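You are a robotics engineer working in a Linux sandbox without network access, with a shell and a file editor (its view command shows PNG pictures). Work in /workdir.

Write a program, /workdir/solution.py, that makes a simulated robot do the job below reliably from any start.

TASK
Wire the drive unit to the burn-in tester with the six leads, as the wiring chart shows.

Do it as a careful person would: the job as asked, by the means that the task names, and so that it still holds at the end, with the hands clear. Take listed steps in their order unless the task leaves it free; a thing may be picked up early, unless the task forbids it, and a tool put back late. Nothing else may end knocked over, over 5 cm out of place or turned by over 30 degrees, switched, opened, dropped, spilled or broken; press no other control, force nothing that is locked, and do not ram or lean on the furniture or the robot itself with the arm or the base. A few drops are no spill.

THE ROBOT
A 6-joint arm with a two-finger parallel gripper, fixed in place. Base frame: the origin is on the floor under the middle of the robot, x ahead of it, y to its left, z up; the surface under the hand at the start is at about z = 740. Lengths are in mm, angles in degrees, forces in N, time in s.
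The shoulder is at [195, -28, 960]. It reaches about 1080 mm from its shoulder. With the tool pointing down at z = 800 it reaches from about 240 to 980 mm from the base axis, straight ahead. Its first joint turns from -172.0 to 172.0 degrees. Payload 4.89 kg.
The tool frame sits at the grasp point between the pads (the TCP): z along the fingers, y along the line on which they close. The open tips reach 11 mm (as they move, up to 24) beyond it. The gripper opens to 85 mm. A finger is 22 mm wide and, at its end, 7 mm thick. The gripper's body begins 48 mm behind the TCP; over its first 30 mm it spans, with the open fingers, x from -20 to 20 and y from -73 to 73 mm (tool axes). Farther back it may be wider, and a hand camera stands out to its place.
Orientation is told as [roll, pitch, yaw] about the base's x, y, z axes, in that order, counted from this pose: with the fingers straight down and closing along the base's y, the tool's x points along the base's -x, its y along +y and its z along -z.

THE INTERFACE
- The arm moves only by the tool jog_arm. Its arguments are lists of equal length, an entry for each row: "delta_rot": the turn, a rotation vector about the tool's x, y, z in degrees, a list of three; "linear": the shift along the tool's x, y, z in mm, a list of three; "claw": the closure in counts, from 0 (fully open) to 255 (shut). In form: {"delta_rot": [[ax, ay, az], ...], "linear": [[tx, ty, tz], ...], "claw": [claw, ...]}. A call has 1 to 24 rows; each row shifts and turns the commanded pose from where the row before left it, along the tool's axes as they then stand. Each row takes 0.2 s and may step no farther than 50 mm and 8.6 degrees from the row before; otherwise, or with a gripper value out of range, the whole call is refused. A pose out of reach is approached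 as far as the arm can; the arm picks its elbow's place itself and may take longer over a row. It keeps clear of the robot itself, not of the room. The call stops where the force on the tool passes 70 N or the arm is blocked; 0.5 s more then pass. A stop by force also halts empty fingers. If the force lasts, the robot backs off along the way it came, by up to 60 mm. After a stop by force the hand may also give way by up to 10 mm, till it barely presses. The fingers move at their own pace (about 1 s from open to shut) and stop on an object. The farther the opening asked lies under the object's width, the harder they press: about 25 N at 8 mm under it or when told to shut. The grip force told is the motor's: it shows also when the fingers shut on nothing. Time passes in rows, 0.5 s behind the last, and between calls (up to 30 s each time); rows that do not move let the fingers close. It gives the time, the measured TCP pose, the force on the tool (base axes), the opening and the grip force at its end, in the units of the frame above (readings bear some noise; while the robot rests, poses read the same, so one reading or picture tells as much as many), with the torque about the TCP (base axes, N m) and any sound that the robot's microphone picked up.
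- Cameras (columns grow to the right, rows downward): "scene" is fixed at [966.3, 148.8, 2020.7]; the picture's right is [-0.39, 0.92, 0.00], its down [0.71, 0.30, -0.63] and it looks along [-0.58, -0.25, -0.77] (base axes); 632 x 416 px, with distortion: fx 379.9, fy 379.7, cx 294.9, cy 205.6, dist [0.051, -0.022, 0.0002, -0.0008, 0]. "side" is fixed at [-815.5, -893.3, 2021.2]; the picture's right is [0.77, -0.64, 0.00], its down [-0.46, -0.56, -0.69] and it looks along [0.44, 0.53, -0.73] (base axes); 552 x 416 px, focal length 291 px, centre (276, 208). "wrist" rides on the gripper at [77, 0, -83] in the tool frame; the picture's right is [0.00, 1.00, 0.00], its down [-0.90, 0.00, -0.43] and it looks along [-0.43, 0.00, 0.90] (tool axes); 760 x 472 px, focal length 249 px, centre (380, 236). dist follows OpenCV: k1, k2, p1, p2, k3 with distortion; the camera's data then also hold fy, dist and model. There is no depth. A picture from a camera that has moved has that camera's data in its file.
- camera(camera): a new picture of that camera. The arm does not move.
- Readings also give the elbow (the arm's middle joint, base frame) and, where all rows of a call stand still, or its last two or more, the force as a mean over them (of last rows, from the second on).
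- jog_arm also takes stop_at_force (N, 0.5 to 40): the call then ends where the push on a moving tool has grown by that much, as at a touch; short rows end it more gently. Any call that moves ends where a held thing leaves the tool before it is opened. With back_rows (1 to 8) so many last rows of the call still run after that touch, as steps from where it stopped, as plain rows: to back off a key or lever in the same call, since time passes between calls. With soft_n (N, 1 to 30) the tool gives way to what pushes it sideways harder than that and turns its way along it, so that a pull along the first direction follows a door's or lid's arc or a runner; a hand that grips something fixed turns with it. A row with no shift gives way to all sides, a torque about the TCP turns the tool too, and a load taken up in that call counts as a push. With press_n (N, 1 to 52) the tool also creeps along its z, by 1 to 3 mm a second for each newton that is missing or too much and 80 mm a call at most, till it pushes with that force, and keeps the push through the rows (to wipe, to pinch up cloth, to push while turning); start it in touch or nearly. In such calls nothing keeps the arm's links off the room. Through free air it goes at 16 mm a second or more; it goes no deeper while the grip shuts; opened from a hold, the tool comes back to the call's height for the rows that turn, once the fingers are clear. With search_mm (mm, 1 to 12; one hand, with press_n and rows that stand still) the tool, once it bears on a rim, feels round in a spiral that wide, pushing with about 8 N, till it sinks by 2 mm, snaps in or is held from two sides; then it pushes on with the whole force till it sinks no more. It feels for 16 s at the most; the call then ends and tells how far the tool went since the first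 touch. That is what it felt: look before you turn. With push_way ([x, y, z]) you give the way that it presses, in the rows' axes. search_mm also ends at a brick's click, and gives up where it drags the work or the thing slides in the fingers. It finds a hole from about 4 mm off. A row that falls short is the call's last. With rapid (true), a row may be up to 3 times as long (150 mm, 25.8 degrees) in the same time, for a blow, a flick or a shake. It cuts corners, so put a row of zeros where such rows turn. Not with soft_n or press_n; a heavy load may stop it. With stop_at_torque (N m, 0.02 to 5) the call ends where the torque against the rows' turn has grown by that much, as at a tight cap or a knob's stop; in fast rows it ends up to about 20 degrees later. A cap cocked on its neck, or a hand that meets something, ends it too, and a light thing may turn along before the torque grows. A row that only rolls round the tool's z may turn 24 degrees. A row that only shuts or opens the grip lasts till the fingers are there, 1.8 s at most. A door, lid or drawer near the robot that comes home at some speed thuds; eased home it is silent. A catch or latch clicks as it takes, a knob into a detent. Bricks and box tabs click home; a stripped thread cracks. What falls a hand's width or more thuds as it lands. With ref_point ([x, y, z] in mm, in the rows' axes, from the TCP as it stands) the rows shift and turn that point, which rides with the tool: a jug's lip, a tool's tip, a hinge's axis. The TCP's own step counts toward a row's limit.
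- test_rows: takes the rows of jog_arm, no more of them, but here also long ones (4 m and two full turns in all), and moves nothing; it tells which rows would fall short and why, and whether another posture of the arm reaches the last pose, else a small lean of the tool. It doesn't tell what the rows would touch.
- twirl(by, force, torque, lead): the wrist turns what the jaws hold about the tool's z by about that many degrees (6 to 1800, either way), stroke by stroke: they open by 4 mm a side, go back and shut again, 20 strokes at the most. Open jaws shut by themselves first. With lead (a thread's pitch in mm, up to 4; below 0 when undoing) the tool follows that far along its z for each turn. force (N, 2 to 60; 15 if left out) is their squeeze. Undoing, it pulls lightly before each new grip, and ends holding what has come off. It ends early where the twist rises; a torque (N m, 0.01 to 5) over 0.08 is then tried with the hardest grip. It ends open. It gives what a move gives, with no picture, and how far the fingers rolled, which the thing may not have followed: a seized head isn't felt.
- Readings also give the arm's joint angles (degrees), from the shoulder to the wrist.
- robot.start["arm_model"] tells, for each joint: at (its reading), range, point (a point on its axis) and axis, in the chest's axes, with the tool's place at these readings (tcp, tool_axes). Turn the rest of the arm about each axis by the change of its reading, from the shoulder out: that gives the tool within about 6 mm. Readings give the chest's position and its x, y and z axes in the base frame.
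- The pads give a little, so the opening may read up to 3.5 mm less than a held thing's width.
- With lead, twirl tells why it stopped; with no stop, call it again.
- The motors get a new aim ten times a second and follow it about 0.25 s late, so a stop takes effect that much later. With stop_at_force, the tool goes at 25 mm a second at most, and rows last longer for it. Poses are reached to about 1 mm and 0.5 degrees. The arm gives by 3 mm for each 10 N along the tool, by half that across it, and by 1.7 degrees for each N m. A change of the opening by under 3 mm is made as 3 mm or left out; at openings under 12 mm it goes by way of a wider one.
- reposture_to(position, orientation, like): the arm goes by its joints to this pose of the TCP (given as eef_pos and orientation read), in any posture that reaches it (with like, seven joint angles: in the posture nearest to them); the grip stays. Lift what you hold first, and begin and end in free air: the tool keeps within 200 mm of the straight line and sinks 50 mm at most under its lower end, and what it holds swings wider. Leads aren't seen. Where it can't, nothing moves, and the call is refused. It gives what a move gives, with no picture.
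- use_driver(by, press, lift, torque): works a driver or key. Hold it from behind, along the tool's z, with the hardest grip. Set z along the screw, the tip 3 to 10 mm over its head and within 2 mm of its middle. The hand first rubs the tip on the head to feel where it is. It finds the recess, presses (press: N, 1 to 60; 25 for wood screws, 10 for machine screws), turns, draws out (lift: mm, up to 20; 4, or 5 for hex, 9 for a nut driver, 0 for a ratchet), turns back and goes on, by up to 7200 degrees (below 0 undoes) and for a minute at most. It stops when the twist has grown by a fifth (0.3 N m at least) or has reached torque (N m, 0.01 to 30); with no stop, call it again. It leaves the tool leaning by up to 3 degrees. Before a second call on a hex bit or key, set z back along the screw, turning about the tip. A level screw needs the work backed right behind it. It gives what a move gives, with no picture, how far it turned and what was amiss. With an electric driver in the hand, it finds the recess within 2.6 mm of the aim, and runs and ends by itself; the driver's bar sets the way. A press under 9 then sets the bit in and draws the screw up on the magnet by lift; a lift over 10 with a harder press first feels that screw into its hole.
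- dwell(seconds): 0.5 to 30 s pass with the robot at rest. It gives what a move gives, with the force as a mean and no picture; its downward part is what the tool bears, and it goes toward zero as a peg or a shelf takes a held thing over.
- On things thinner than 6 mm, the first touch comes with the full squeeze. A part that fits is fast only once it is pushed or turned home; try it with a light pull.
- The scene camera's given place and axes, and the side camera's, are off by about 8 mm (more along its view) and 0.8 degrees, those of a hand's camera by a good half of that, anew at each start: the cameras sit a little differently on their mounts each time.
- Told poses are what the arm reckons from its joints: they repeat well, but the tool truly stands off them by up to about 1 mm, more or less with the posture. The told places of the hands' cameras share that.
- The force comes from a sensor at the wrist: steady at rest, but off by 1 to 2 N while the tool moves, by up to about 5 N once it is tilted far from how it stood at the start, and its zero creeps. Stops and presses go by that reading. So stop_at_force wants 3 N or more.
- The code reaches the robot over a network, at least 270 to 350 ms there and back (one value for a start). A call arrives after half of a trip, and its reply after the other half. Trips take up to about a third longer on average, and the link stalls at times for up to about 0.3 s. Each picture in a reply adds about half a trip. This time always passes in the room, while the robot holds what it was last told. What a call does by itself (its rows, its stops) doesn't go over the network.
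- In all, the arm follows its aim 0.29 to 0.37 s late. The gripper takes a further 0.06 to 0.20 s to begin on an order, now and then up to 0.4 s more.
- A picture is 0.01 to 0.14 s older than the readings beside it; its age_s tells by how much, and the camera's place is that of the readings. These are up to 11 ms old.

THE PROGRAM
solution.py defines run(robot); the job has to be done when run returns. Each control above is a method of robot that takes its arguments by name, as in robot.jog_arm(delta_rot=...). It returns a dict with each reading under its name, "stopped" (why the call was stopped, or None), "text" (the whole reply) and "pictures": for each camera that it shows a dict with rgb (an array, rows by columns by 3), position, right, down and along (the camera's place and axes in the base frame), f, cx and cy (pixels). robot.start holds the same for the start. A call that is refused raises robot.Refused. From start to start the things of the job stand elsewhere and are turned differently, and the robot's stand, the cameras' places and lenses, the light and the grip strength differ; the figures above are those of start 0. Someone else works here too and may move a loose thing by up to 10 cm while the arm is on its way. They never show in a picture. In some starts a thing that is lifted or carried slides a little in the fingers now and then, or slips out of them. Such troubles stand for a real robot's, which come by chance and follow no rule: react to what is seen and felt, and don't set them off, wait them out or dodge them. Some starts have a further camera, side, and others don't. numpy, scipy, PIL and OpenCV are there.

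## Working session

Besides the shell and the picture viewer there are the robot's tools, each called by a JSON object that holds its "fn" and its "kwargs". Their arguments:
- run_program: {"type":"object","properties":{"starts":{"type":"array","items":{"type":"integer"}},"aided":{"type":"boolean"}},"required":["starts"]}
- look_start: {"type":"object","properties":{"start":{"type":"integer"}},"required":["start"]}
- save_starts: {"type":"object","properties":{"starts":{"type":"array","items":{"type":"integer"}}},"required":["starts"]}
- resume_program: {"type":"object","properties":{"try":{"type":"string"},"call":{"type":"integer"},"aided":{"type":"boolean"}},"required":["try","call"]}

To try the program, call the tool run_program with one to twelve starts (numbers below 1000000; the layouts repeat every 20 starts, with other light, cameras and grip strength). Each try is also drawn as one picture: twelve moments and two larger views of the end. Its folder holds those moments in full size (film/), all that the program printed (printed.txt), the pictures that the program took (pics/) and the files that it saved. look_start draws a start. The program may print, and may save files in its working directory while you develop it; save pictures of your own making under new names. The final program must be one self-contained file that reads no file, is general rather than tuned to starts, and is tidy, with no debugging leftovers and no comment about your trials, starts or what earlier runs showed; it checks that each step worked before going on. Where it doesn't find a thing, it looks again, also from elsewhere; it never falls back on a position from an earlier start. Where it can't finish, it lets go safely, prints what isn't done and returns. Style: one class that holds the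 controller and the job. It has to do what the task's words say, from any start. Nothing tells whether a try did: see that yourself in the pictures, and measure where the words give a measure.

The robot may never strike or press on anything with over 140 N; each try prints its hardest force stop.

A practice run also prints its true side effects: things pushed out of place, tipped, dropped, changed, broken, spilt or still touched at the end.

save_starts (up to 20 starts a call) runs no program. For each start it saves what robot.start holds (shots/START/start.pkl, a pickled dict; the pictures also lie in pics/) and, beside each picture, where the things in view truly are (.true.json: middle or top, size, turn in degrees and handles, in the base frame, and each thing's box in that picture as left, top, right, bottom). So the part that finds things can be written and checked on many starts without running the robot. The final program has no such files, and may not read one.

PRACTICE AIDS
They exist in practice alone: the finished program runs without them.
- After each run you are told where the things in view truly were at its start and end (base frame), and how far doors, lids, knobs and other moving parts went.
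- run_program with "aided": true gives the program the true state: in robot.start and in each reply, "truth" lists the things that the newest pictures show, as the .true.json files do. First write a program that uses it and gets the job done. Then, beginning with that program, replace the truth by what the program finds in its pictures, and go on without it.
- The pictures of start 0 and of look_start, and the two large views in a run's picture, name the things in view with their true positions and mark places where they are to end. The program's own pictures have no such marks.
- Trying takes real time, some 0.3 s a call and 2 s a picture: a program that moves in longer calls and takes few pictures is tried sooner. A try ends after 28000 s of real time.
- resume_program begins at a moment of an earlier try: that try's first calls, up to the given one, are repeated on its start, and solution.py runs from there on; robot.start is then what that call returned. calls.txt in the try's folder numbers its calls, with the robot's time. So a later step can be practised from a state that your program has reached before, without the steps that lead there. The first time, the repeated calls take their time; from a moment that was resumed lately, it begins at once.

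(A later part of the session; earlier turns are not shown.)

View /workdir/pics/m_scene0.png

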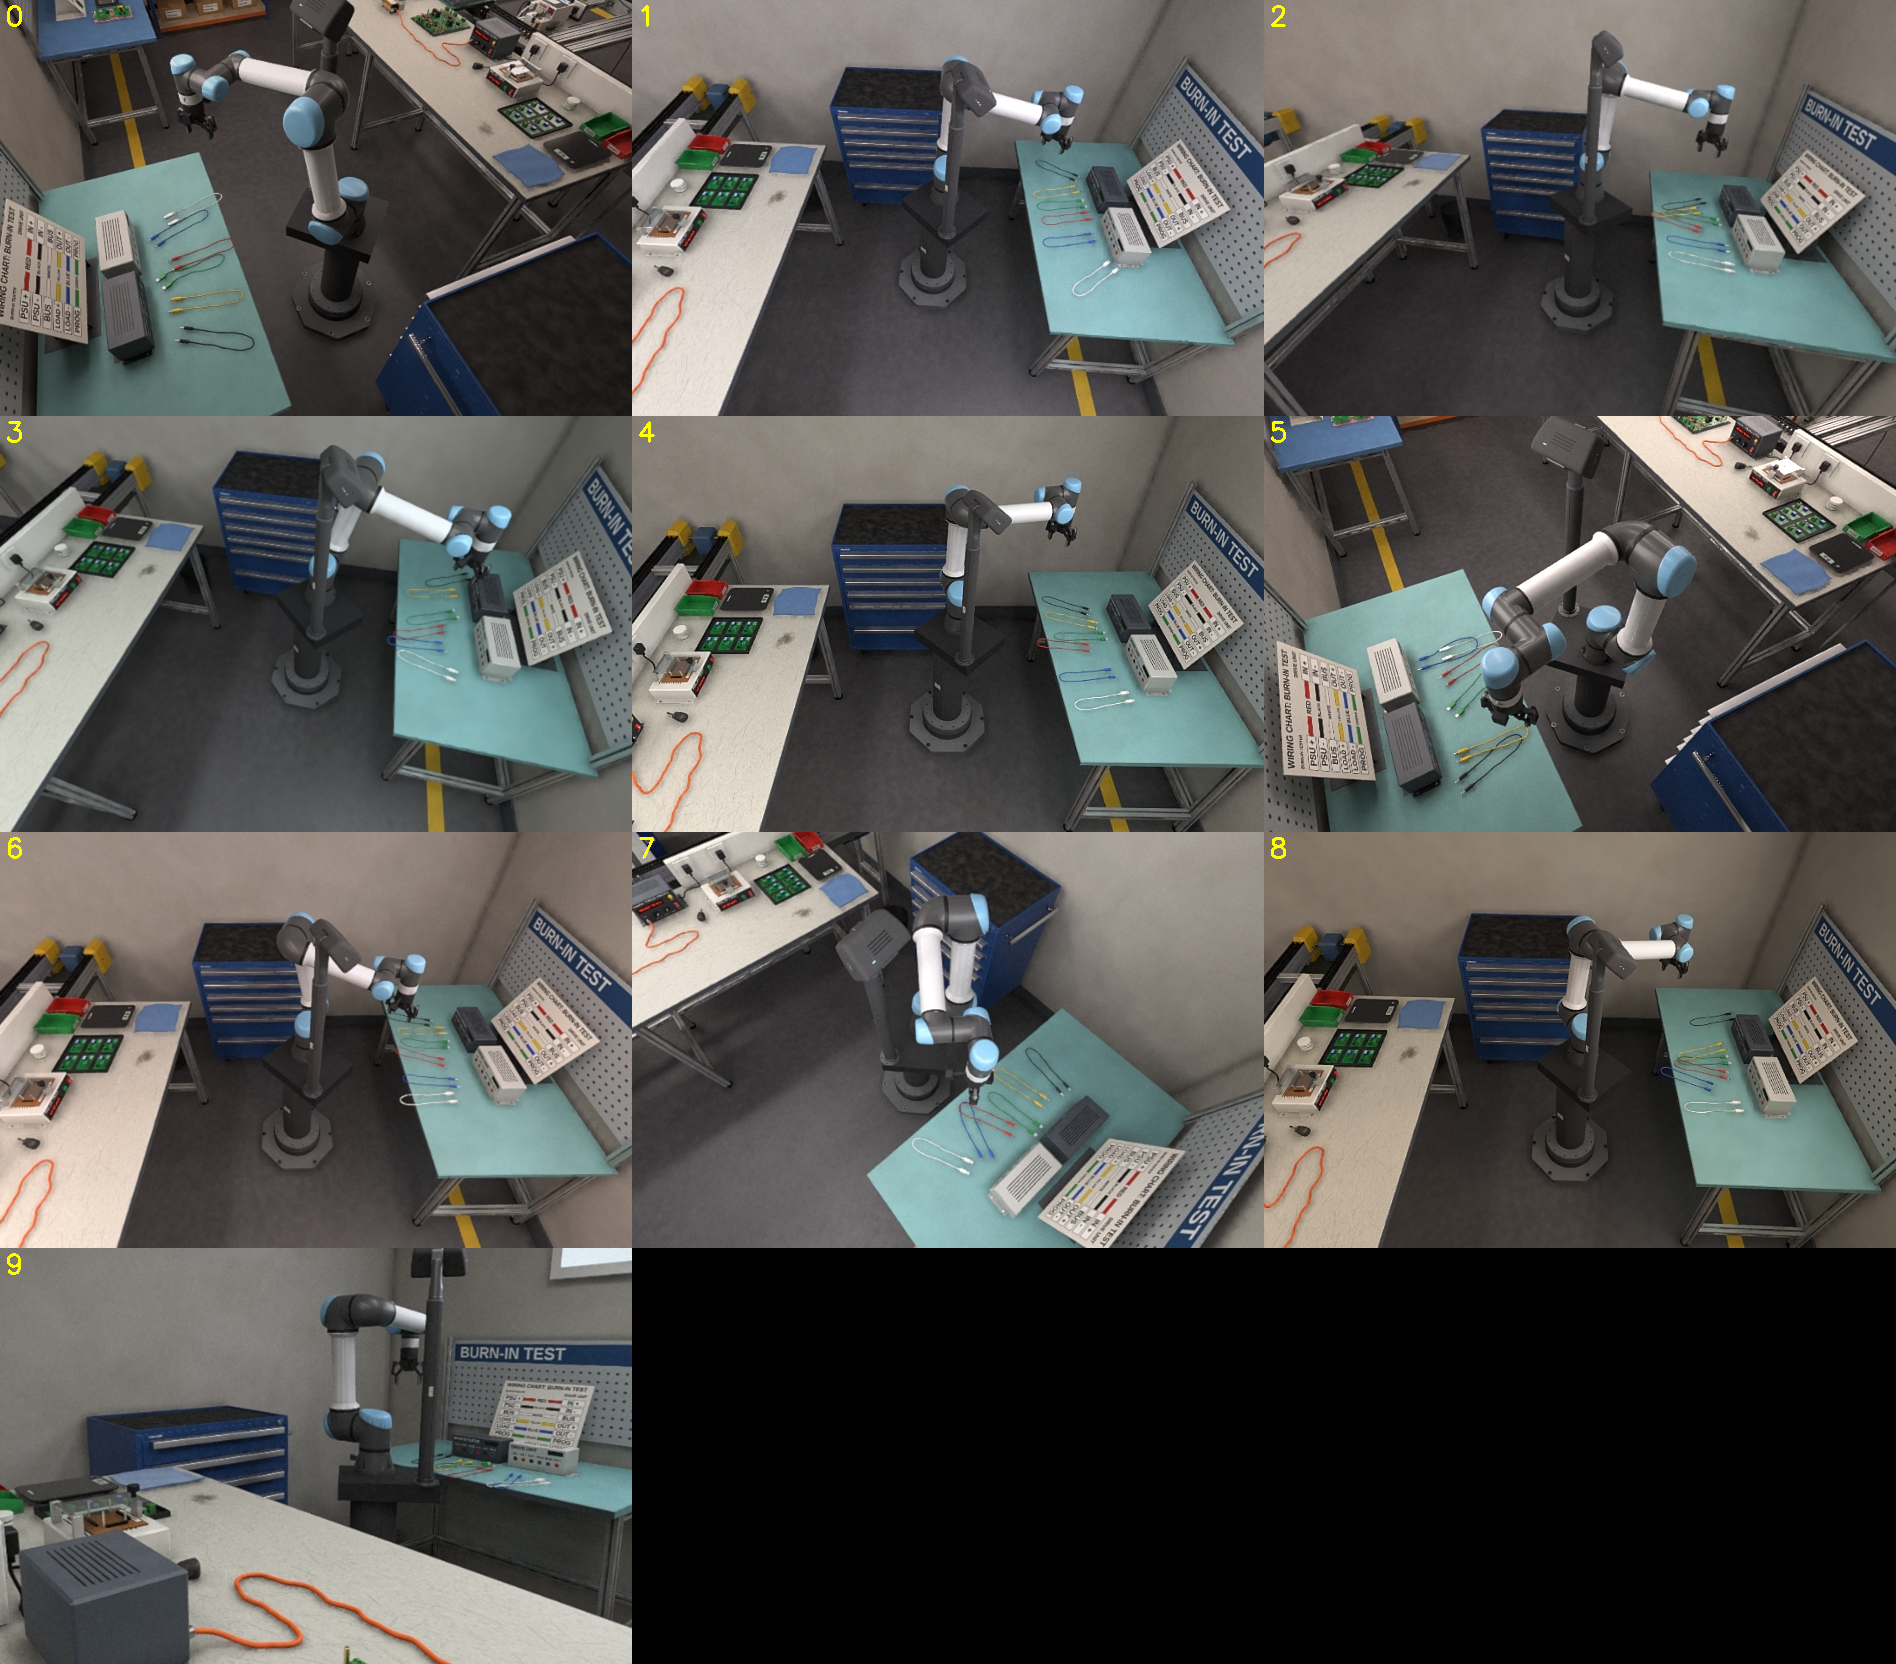

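View /workdir/pics/m_scene1.png

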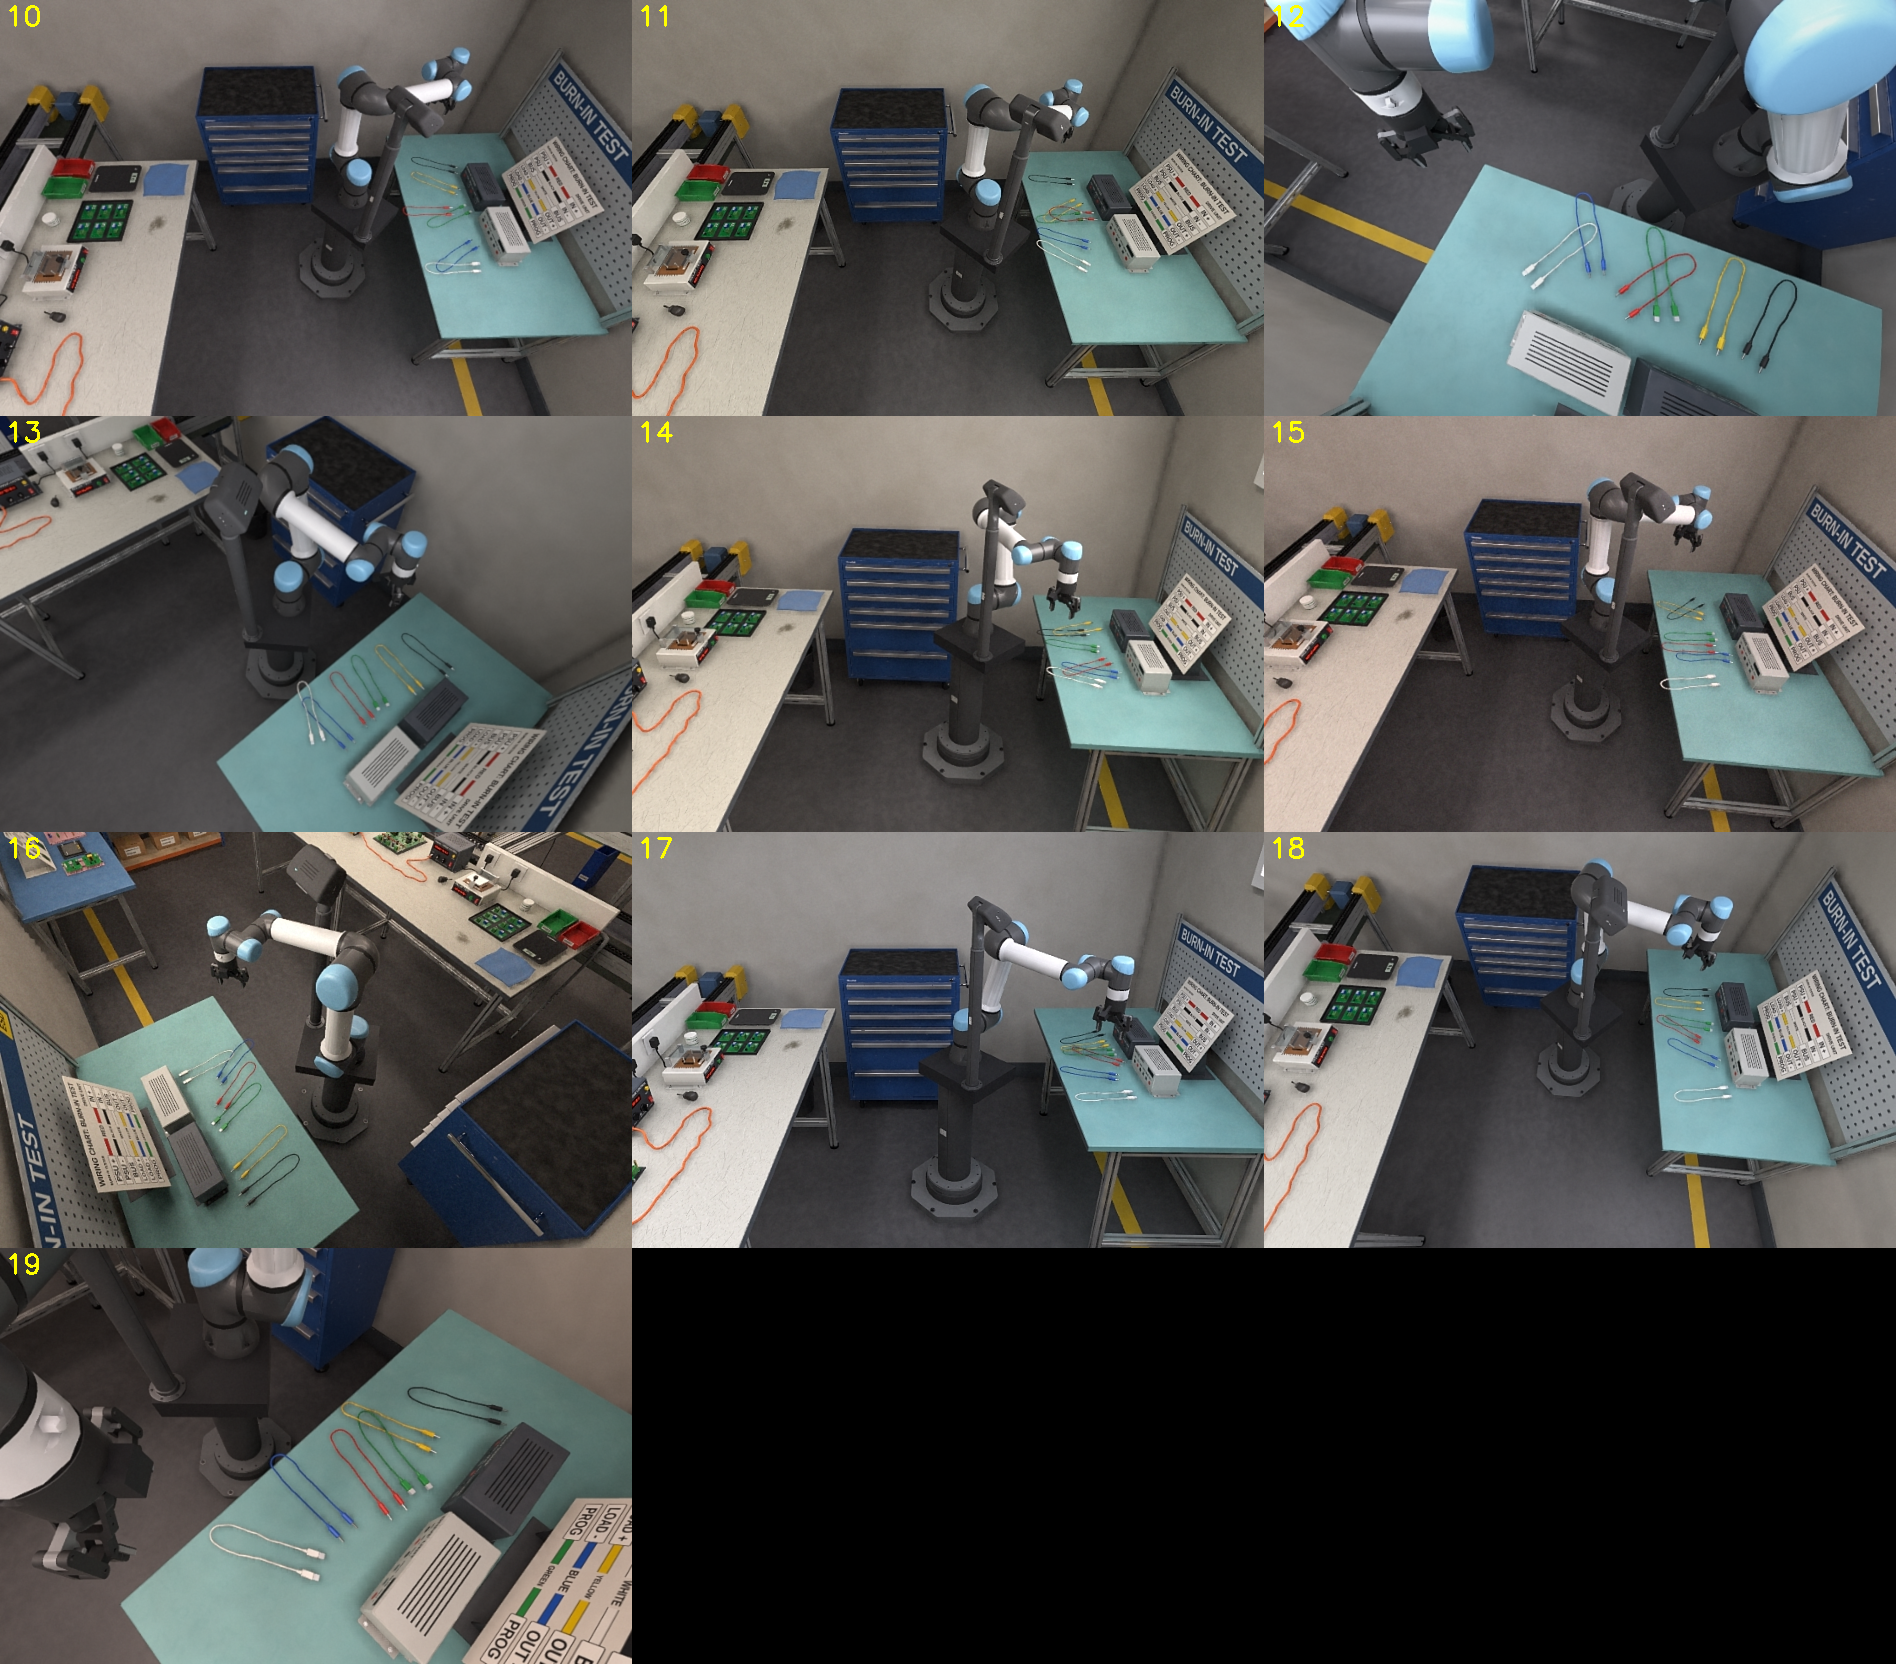

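```bash
cd /workdir; python3 - <<'E'
import json,glob
for s in range(20):
    T={}
    for f in glob.glob(f'shots/{s}/pics/*.true.json'):
        d=json.load(open(f))
        for t in d['things']:
            T[(t['name'],tuple(t['centre']))]=t
        ks=set(d.keys())
    print(s,ks,len(T))
    for k,t in sorted(T.items()):
        if 'lead' in k[0]: continue
        if 'plug' in k[0] and s>3: continue
        print('   ',{a:b for a,b in t.items() if a!='box'})
E
```

```text
0 {'time_s', 'things'} 16
    {'name': 'black test plug', 'centre': [649.0, -373.0, 746.0], 'size': [12.0, 12.0, 44.0], 'yaw': -165.0, 'tilt': 90, 'foot_top_z': [740.0, 752.0]}
    {'name': 'black test plug', 'centre': [691.0, -362.0, 746.0], 'size': [12.0, 12.0, 44.0], 'yaw': -165.0, 'tilt': 90, 'foot_top_z': [740.0, 752.0]}
    {'name': 'blue test plug', 'centre': [391.0, -697.0, 746.0], 'size': [12.0, 12.0, 44.0], 'yaw': -110.0, 'tilt': 90, 'foot_top_z': [740.0, 752.0]}
    {'name': 'blue test plug', 'centre': [406.0, -656.0, 746.0], 'size': [12.0, 12.0, 44.0], 'yaw': -110.0, 'tilt': 90, 'foot_top_z': [740.0, 752.0]}
    {'name': 'red test plug', 'centre': [440.0, -566.0, 746.0], 'size': [12.0, 12.0, 44.0], 'yaw': -131.0, 'tilt': 90, 'foot_top_z': [740.0, 752.0]}
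    {'name': 'red test plug', 'centre': [469.0, -533.0, 746.0], 'size': [12.0, 12.0, 44.0], 'yaw': -131.0, 'tilt': 90, 'foot_top_z': [740.0, 752.0]}
    {'name': 'white test plug', 'centre': [270.0, -704.0, 745.0], 'size': [14.0, 11.0, 38.0], 'yaw': -121.0, 'tilt': 90, 'foot_top_z': [740.0, 751.0]}
    {'name': 'white test plug', 'centre': [293.0, -667.0, 745.0], 'size': [14.0, 11.0, 38.0], 'yaw': -121.0, 'tilt': 90, 'foot_top_z': [740.0, 751.0]}
    {'name': 'yellow test plug', 'centre': [576.0, -470.0, 746.0], 'size': [12.0, 12.0, 44.0], 'yaw': -148.0, 'tilt': 90, 'foot_top_z': [740.0, 752.0]}
    {'name': 'yellow test plug', 'centre': [614.0, -446.0, 746.0], 'size': [12.0, 12.0, 44.0], 'yaw': -148.0, 'tilt': 90, 'foot_top_z': [740.0, 752.0]}
1 {'time_s', 'things'} 16
    {'name': 'black test plug', 'centre': [719.0, -360.0, 746.0], 'size': [12.0, 12.0, 44.0], 'yaw': -169.0, 'tilt': 90, 'foot_top_z': [740.0, 752.0]}
    {'name': 'black test plug', 'centre': [763.0, -351.0, 746.0], 'size': [12.0, 12.0, 44.0], 'yaw': -169.0, 'tilt': 90, 'foot_top_z': [740.0, 752.0]}
    {'name': 'blue test plug', 'centre': [428.0, -651.0, 746.0], 'size': [12.0, 12.0, 44.0], 'yaw': -124.0, 'tilt': 90, 'foot_top_z': [740.0, 752.0]}
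    {'name': 'blue test plug', 'centre': [453.0, -614.0, 746.0], 'size': [12.0, 12.0, 44.0], 'yaw': -124.0, 'tilt': 90, 'foot_top_z': [740.0, 752.0]}
    {'name': 'red test plug', 'centre': [534.0, -565.0, 746.0], 'size': [12.0, 12.0, 44.0], 'yaw': -124.0, 'tilt': 90, 'foot_top_z': [740.0, 752.0]}
    {'name': 'red test plug', 'centre': [559.0, -529.0, 746.0], 'size': [12.0, 12.0, 44.0], 'yaw': -124.0, 'tilt': 90, 'foot_top_z': [740.0, 752.0]}
    {'name': 'white test plug', 'centre': [356.0, -795.0, 745.0], 'size': [14.0, 11.0, 38.0], 'yaw': -99.0, 'tilt': 90, 'foot_top_z': [740.0, 751.0]}
    {'name': 'white test plug', 'centre': [363.0, -752.0, 745.0], 'size': [14.0, 11.0, 38.0], 'yaw': -99.0, 'tilt': 90, 'foot_top_z': [740.0, 751.0]}
    {'name': 'yellow test plug', 'centre': [655.0, -425.0, 746.0], 'size': [12.0, 12.0, 44.0], 'yaw': -122.0, 'tilt': 90, 'foot_top_z': [740.0, 752.0]}
    {'name': 'yellow test plug', 'centre': [678.0, -388.0, 746.0], 'size': [12.0, 12.0, 44.0], 'yaw': -122.0, 'tilt': 90, 'foot_top_z': [740.0, 752.0]}
2 {'time_s', 'things'} 16
    {'name': 'black test plug', 'centre': [581.0, -338.0, 746.0], 'size': [12.0, 12.0, 44.0], 'yaw': -109.0, 'tilt': 90, 'foot_top_z': [740.0, 752.0]}
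    {'name': 'black test plug', 'centre': [595.0, -297.0, 746.0], 'size': [12.0, 12.0, 44.0], 'yaw': -109.0, 'tilt': 90, 'foot_top_z': [740.0, 752.0]}
    {'name': 'blue test plug', 'centre': [307.0, -630.0, 746.0], 'size': [12.0, 12.0, 44.0], 'yaw': -142.0, 'tilt': 90, 'foot_top_z': [740.0, 752.0]}
    {'name': 'blue test plug', 'centre': [342.0, -603.0, 746.0], 'size': [12.0, 12.0, 44.0], 'yaw': -142.0, 'tilt': 90, 'foot_top_z': [740.0, 752.0]}
    {'name': 'red test plug', 'centre': [334.0, -479.0, 746.0], 'size': [12.0, 12.0, 44.0], 'yaw': -160.0, 'tilt': 90, 'foot_top_z': [740.0, 753.0]}
    {'name': 'red test plug', 'centre': [375.0, -463.0, 746.0], 'size': [12.0, 12.0, 44.0], 'yaw': -159.0, 'tilt': 90, 'foot_top_z': [739.0, 753.0]}
    {'name': 'white test plug', 'centre': [213.0, -717.0, 745.0], 'size': [14.0, 11.0, 38.0], 'yaw': -146.0, 'tilt': 90, 'foot_top_z': [740.0, 751.0]}
    {'name': 'white test plug', 'centre': [250.0, -692.0, 745.0], 'size': [14.0, 11.0, 38.0], 'yaw': -146.0, 'tilt': 90, 'foot_top_z': [740.0, 751.0]}
    {'name': 'yellow test plug', 'centre': [469.0, -385.0, 746.0], 'size': [12.0, 12.0, 44.0], 'yaw': -122.0, 'tilt': 89, 'foot_top_z': [738.0, 754.0]}
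    {'name': 'yellow test plug', 'centre': [497.0, -341.0, 746.0], 'size': [12.0, 12.0, 44.0], 'yaw': -115.0, 'tilt': 89, 'foot_top_z': [738.0, 754.0]}
3 {'time_s', 'things'} 16
    {'name': 'black test plug', 'centre': [820.0, -305.0, 746.0], 'size': [12.0, 12.0, 44.0], 'yaw': -111.0, 'tilt': 90, 'foot_top_z': [740.0, 752.0]}
    {'name': 'black test plug', 'centre': [836.0, -264.0, 746.0], 'size': [12.0, 12.0, 44.0], 'yaw': -111.0, 'tilt': 90, 'foot_top_z': [740.0, 752.0]}
    {'name': 'blue test plug', 'centre': [353.0, -537.0, 746.0], 'size': [12.0, 12.0, 44.0], 'yaw': -131.0, 'tilt': 90, 'foot_top_z': [739.0, 753.0]}
    {'name': 'blue test plug', 'centre': [382.0, -503.0, 746.0], 'size': [12.0, 12.0, 44.0], 'yaw': -130.0, 'tilt': 90, 'foot_top_z': [739.0, 753.0]}
    {'name': 'red test plug', 'centre': [434.0, -468.0, 746.0], 'size': [12.0, 12.0, 44.0], 'yaw': -113.0, 'tilt': 90, 'foot_top_z': [739.0, 753.0]}
    {'name': 'red test plug', 'centre': [464.0, -439.0, 746.0], 'size': [12.0, 12.0, 44.0], 'yaw': -111.0, 'tilt': 90, 'foot_top_z': [740.0, 753.0]}
    {'name': 'white test plug', 'centre': [274.0, -654.0, 745.0], 'size': [14.0, 11.0, 38.0], 'yaw': -153.0, 'tilt': 90, 'foot_top_z': [740.0, 751.0]}
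    {'name': 'white test plug', 'centre': [313.0, -634.0, 745.0], 'size': [14.0, 11.0, 38.0], 'yaw': -153.0, 'tilt': 90, 'foot_top_z': [740.0, 751.0]}
    {'name': 'yellow test plug', 'centre': [664.0, -347.0, 746.0], 'size': [12.0, 12.0, 44.0], 'yaw': -125.0, 'tilt': 90, 'foot_top_z': [740.0, 752.0]}
    {'name': 'yellow test plug', 'centre': [689.0, -311.0, 746.0], 'size': [12.0, 12.0, 44.0], 'yaw': -125.0, 'tilt': 90, 'foot_top_z': [740.0, 752.0]}
4 {'time_s', 'things'} 16
5 {'time_s', 'things'} 16
6 {'time_s', 'things'} 16
7 {'time_s', 'things'} 16
8 {'time_s', 'things'} 16
9 {'time_s', 'things'} 16
10 {'time_s', 'things'} 16
11 {'time_s', 'things'} 16
12 {'time_s', 'things'} 16
13 {'time_s', 'things'} 16
14 {'time_s', 'things'} 16
15 {'time_s', 'things'} 16
16 {'time_s', 'things'} 16
17 {'time_s', 'things'} 16
18 {'time_s', 'things'} 16
19 {'time_s', 'things'} 16
```

View /workdir/pics/m_wrist0.png

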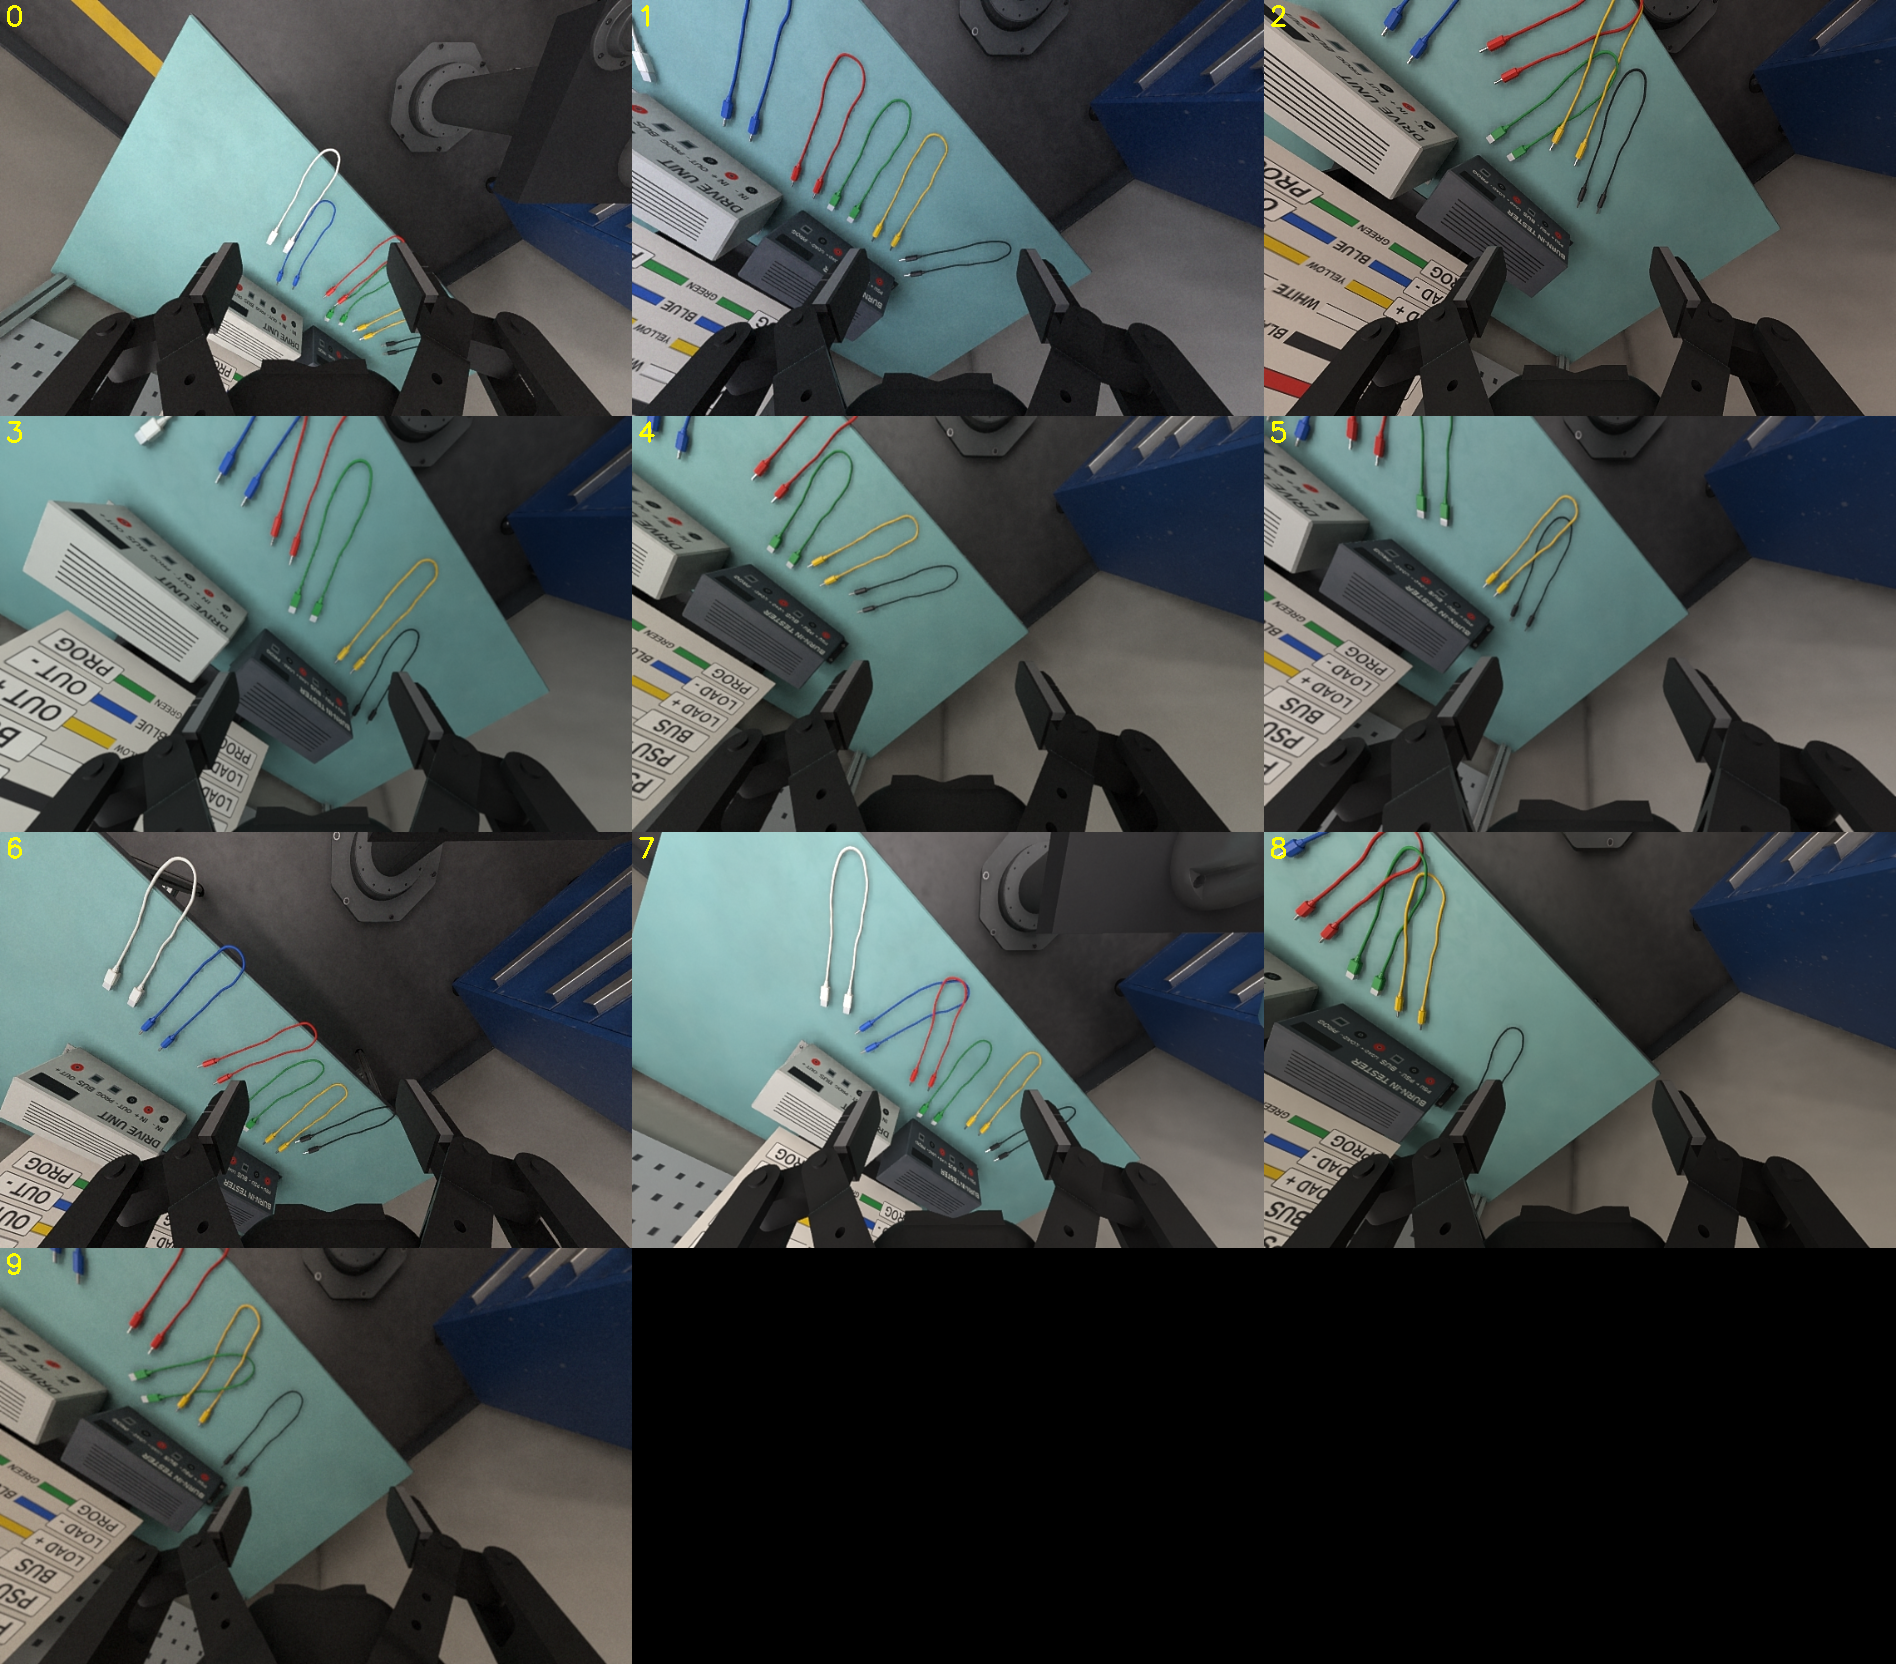

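{"fn": "look_start", "kwargs": {"start": 3}}

```text
time_s: 0.0
eef_pos: [495.4, -402.7, 1036.2]
orientation: [-0.1, 0.0, 0.0]
force: [0.0, 0.0, 0.0]
torque: [0.0, 0.0, 0.0]
opening: 85.1
gripper_force: 0.1
joint angles: [-55.8, 13.2, 0.0, 90.9, 104.2, 90.0, -55.8]
elbow: [120.1, -76.0, 1374.0]
chest position: [0.0, 0.0, 960.2]
chest axes: [[1.0, 0.0, 0.0], [0.0, 1.0, 0.0], [0.0, 0.0, 1.0]]
pictures: runs/002_start3/pics/000_scene.png, runs/002_start3/pics/000_wrist.png, runs/002_start3/pics/000_side.png
```

```bash
cd /workdir; python3 - <<'E'
import pickle,numpy as np,json,glob
from scipy.spatial.transform import Rotation as Rot
R0=np.diag([-1.,1,-1])
np.set_printoptions(precision=3,suppress=True,linewidth=200)
for s in range(20):
    d=pickle.load(open(f'shots/{s}/start.pkl','rb'))
    R=Rot.from_euler('xyz',d['orientation'],degrees=True).as_matrix()@R0
    p=d['pictures']['wrist']
    print(s,R.T@(p['position']-d['eef_pos']),R.T@p['right'],R.T@p['down'],R.T@p['along'],p['f'],p['cx'],p['cy'],[k for k in p if k not in('rgb',)] if s==0 else '')
for s in range(20):
    T={}
    for f in glob.glob(f'shots/{s}/pics/*.true.json'):
        d=json.load(open(f))
        for t in d['things']:
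            T[(t['name'],tuple(t['centre']))]=t
    P=np.array([t['centre'] for k,t in T.items() if 'plug' in k[0]])
    print(s,P.mean(0),P.min(0),P.max(0),[t['yaw'] for k,t in sorted(T.items()) if 'plug' in k[0]][::2],set(t['tilt'] for k,t in sorted(T.items()) if 'plug' in k[0]))
E
```

```text
0 [ 76.5  -1.  -83.3] [-0.001  1.     0.001] [-0.903  0.    -0.429] [-0.429 -0.001  0.903] 249.1 380.0 236.0 ['position', 'right', 'down', 'along', 'f', 'cx', 'cy', 'age_s']
1 [ 76.3    -0.178 -83.2  ] [-0.     1.    -0.001] [-0.903 -0.001 -0.431] [-0.431  0.     0.903] 249.1 380.0 236.0 
2 [ 76.555  -1.1   -83.134] [0. 1. 0.] [-0.903  0.    -0.429] [-0.429 -0.     0.903] 249.1 380.0 236.0 
3 [ 77.     -0.845 -83.199] [-0.  1.  0.] [-0.902 -0.    -0.431] [-0.431 -0.     0.902] 249.1 380.0 236.0 
4 [ 76.8   1.  -83.4] [-0.  1. -0.] [-0.902 -0.    -0.43 ] [-0.43   0.     0.902] 249.1 380.0 236.0 
5 [ 78.2   0.5 -82.8] [-0.  1. -0.] [-0.903 -0.    -0.429] [-0.429  0.     0.903] 249.1 380.0 236.0 
6 [ 76.389  -1.078 -83.032] [-0.     1.     0.001] [-0.902  0.    -0.432] [-0.432 -0.001  0.902] 249.1 380.0 236.0 
7 [ 76.656  -0.766 -83.134] [ 0.     1.    -0.001] [-0.902 -0.    -0.431] [-0.431  0.001  0.902] 249.1 380.0 236.0 
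8 [ 77.7  -0.5 -82.9] [0. 1. 0.] [-0.902  0.    -0.431] [-0.431  0.     0.902] 249.1 380.0 236.0 
9 [ 77.6  -0.4 -83.3] [-0.001  1.     0.001] [-0.903 -0.    -0.428] [-0.428 -0.001  0.903] 249.1 380.0 236.0 
10 [ 76.2  -0.7 -83.2] [ 0.001  1.    -0.001] [-0.903  0.001 -0.43 ] [-0.43   0.001  0.903] 249.1 380.0 236.0 
11 [ 76.5   0.2 -83.3] [ 0.001  1.    -0.001] [-0.903  0.    -0.43 ] [-0.43   0.001  0.903] 249.1 380.0 236.0 
12 [ 77.4  -0.6 -83.3] [-0.003  1.     0.   ] [-0.903 -0.003 -0.43 ] [-0.43  -0.001  0.903] 249.1 380.0 236.0 
13 [ 77.557  -0.474 -83.135] [ 0.  1. -0.] [-0.903  0.    -0.431] [-0.431  0.     0.903] 249.1 380.0 236.0 
14 [ 76.7   1.1 -83.2] [-0.001  1.     0.002] [-0.903 -0.    -0.43 ] [-0.43  -0.002  0.903] 249.1 380.0 236.0 
15 [ 76.    0.2 -82.9] [ 0.002  1.    -0.001] [-0.903  0.001 -0.429] [-0.429  0.001  0.903] 249.1 380.0 236.0 
16 [ 77.6   0.5 -83. ] [-0.001  1.    -0.001] [-0.903 -0.001 -0.43 ] [-0.43   0.001  0.903] 249.1 380.0 236.0 
17 [ 75.4   0.3 -83.4] [-0.     1.    -0.002] [-0.903 -0.001 -0.429] [-0.429  0.001  0.903] 249.1 380.0 236.0 
18 [ 77.3  -1.  -82.9] [ 0.     1.    -0.001] [-0.903 -0.    -0.43 ] [-0.43   0.001  0.903] 249.1 380.0 236.0 
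19 [ 76.5  -1.1 -83.2] [-0.001  1.    -0.001] [-0.902 -0.001 -0.432] [-0.432  0.     0.902] 249.1 380.0 236.0 
0 [ 479.9 -547.4  745.8] [ 270. -704.  745.] [ 691. -362.  746.] [-165.0, -110.0, -131.0, -121.0, -148.0] {90}
1 [ 550.8 -543.   745.8] [ 356. -795.  745.] [ 763. -351.  746.] [-169.0, -124.0, -124.0, -99.0, -122.0] {90}
2 [ 396.3 -494.5  745.8] [ 213. -717.  745.] [ 595. -297.  746.] [-109.0, -142.0, -160.0, -146.0, -122.0] {89, 90}
3 [ 522.9 -446.2  745.8] [ 274. -654.  745.] [ 836. -264.  746.] [-111.0, -131.0, -113.0, -153.0, -125.0] {90}
4 [ 458.9 -556.9  745.8] [ 270. -799.  745.] [ 669. -366.  746.] [-164.0, -128.0, -144.0, -124.0, -156.0] {90}
5 [ 435.6 -472.7  745.8] [ 235. -659.  745.] [ 680. -268.  746.] [-119.0, -137.0, -121.0, -136.0, -139.0] {90}
6 [ 560.1 -494.6  745.8] [ 341. -653.  745.] [ 759. -307.  746.] [-154.0, -143.0, -160.0, -133.0, -136.0] {90}
7 [ 472.4 -424.4  745.8] [ 265. -615.  745.] [ 706. -226.  746.] [-142.0, -149.0, -114.0, -109.0, -122.0] {90}
8 [ 567.8 -479.3  745.8] [ 371. -667.  745.] [ 904. -299.  746.] [-121.0, -160.0, -152.0, -133.0, -118.0] {90}
9 [ 424.7 -504.7  745.8] [ 174. -659.  745.] [ 692. -349.  746.] [-135.0, -119.0, -140.0, -156.0, -139.0] {89, 90}
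10 [ 425.8 -431.4  745.6] [ 150. -662.  745.] [ 666. -274.  746.] [-158.0, -113.0, -137.0, -135.0, -168.0] {88, 90}
11 [ 477.7 -337.9  745.8] [ 181. -496.  745.] [ 704. -155.  746.] [-146.0, -159.0, -140.0, -174.0, -111.0] {89, 90}
12 [ 329.6 -474.5  745.8] [ 122. -715.  745.] [ 557. -264.  746.] [-153.0, -103.0, -168.0, -164.0, -144.0] {90, 87}
13 [ 471.4 -451.7  746. ] [ 198. -604.  746.] [ 776. -238.  746.] [-133.0, -131.0, -142.0, -167.0, -140.0] {88, 90}
14 [ 401.6 -476.1  745.8] [ 179. -623.  745.] [ 616. -281.  746.] [-129.0, -151.0, -108.0, -162.0, -121.0] {88, 90}
15 [ 414.4 -391.4  745.8] [ 187. -559.  745.] [ 618. -162.  746.] [-100.0, -147.0, -134.0, -125.0, -153.0] {90, 87}
16 [ 450.7 -464.8  745.8] [ 255. -701.  745.] [ 713. -270.  746.] [-131.0, -101.0, -107.0, -135.0, -123.0] {90}
17 [ 606.5 -459.1  745.8] [ 384. -666.  745.] [ 820. -252.  746.] [-112.0, -153.0, -171.0, -131.0, -118.0] {90}
18 [ 418.  -580.5  745.8] [ 212. -833.  745.] [ 659. -385.  746.] [-133.0, -161.0, -170.0, -125.0, -140.0] {90}
19 [ 483.2 -413.8  745.8] [ 264. -609.  745.] [ 777. -195.  746.] [-110.0, -137.0, -149.0, -107.0, -120.0] {90}
```

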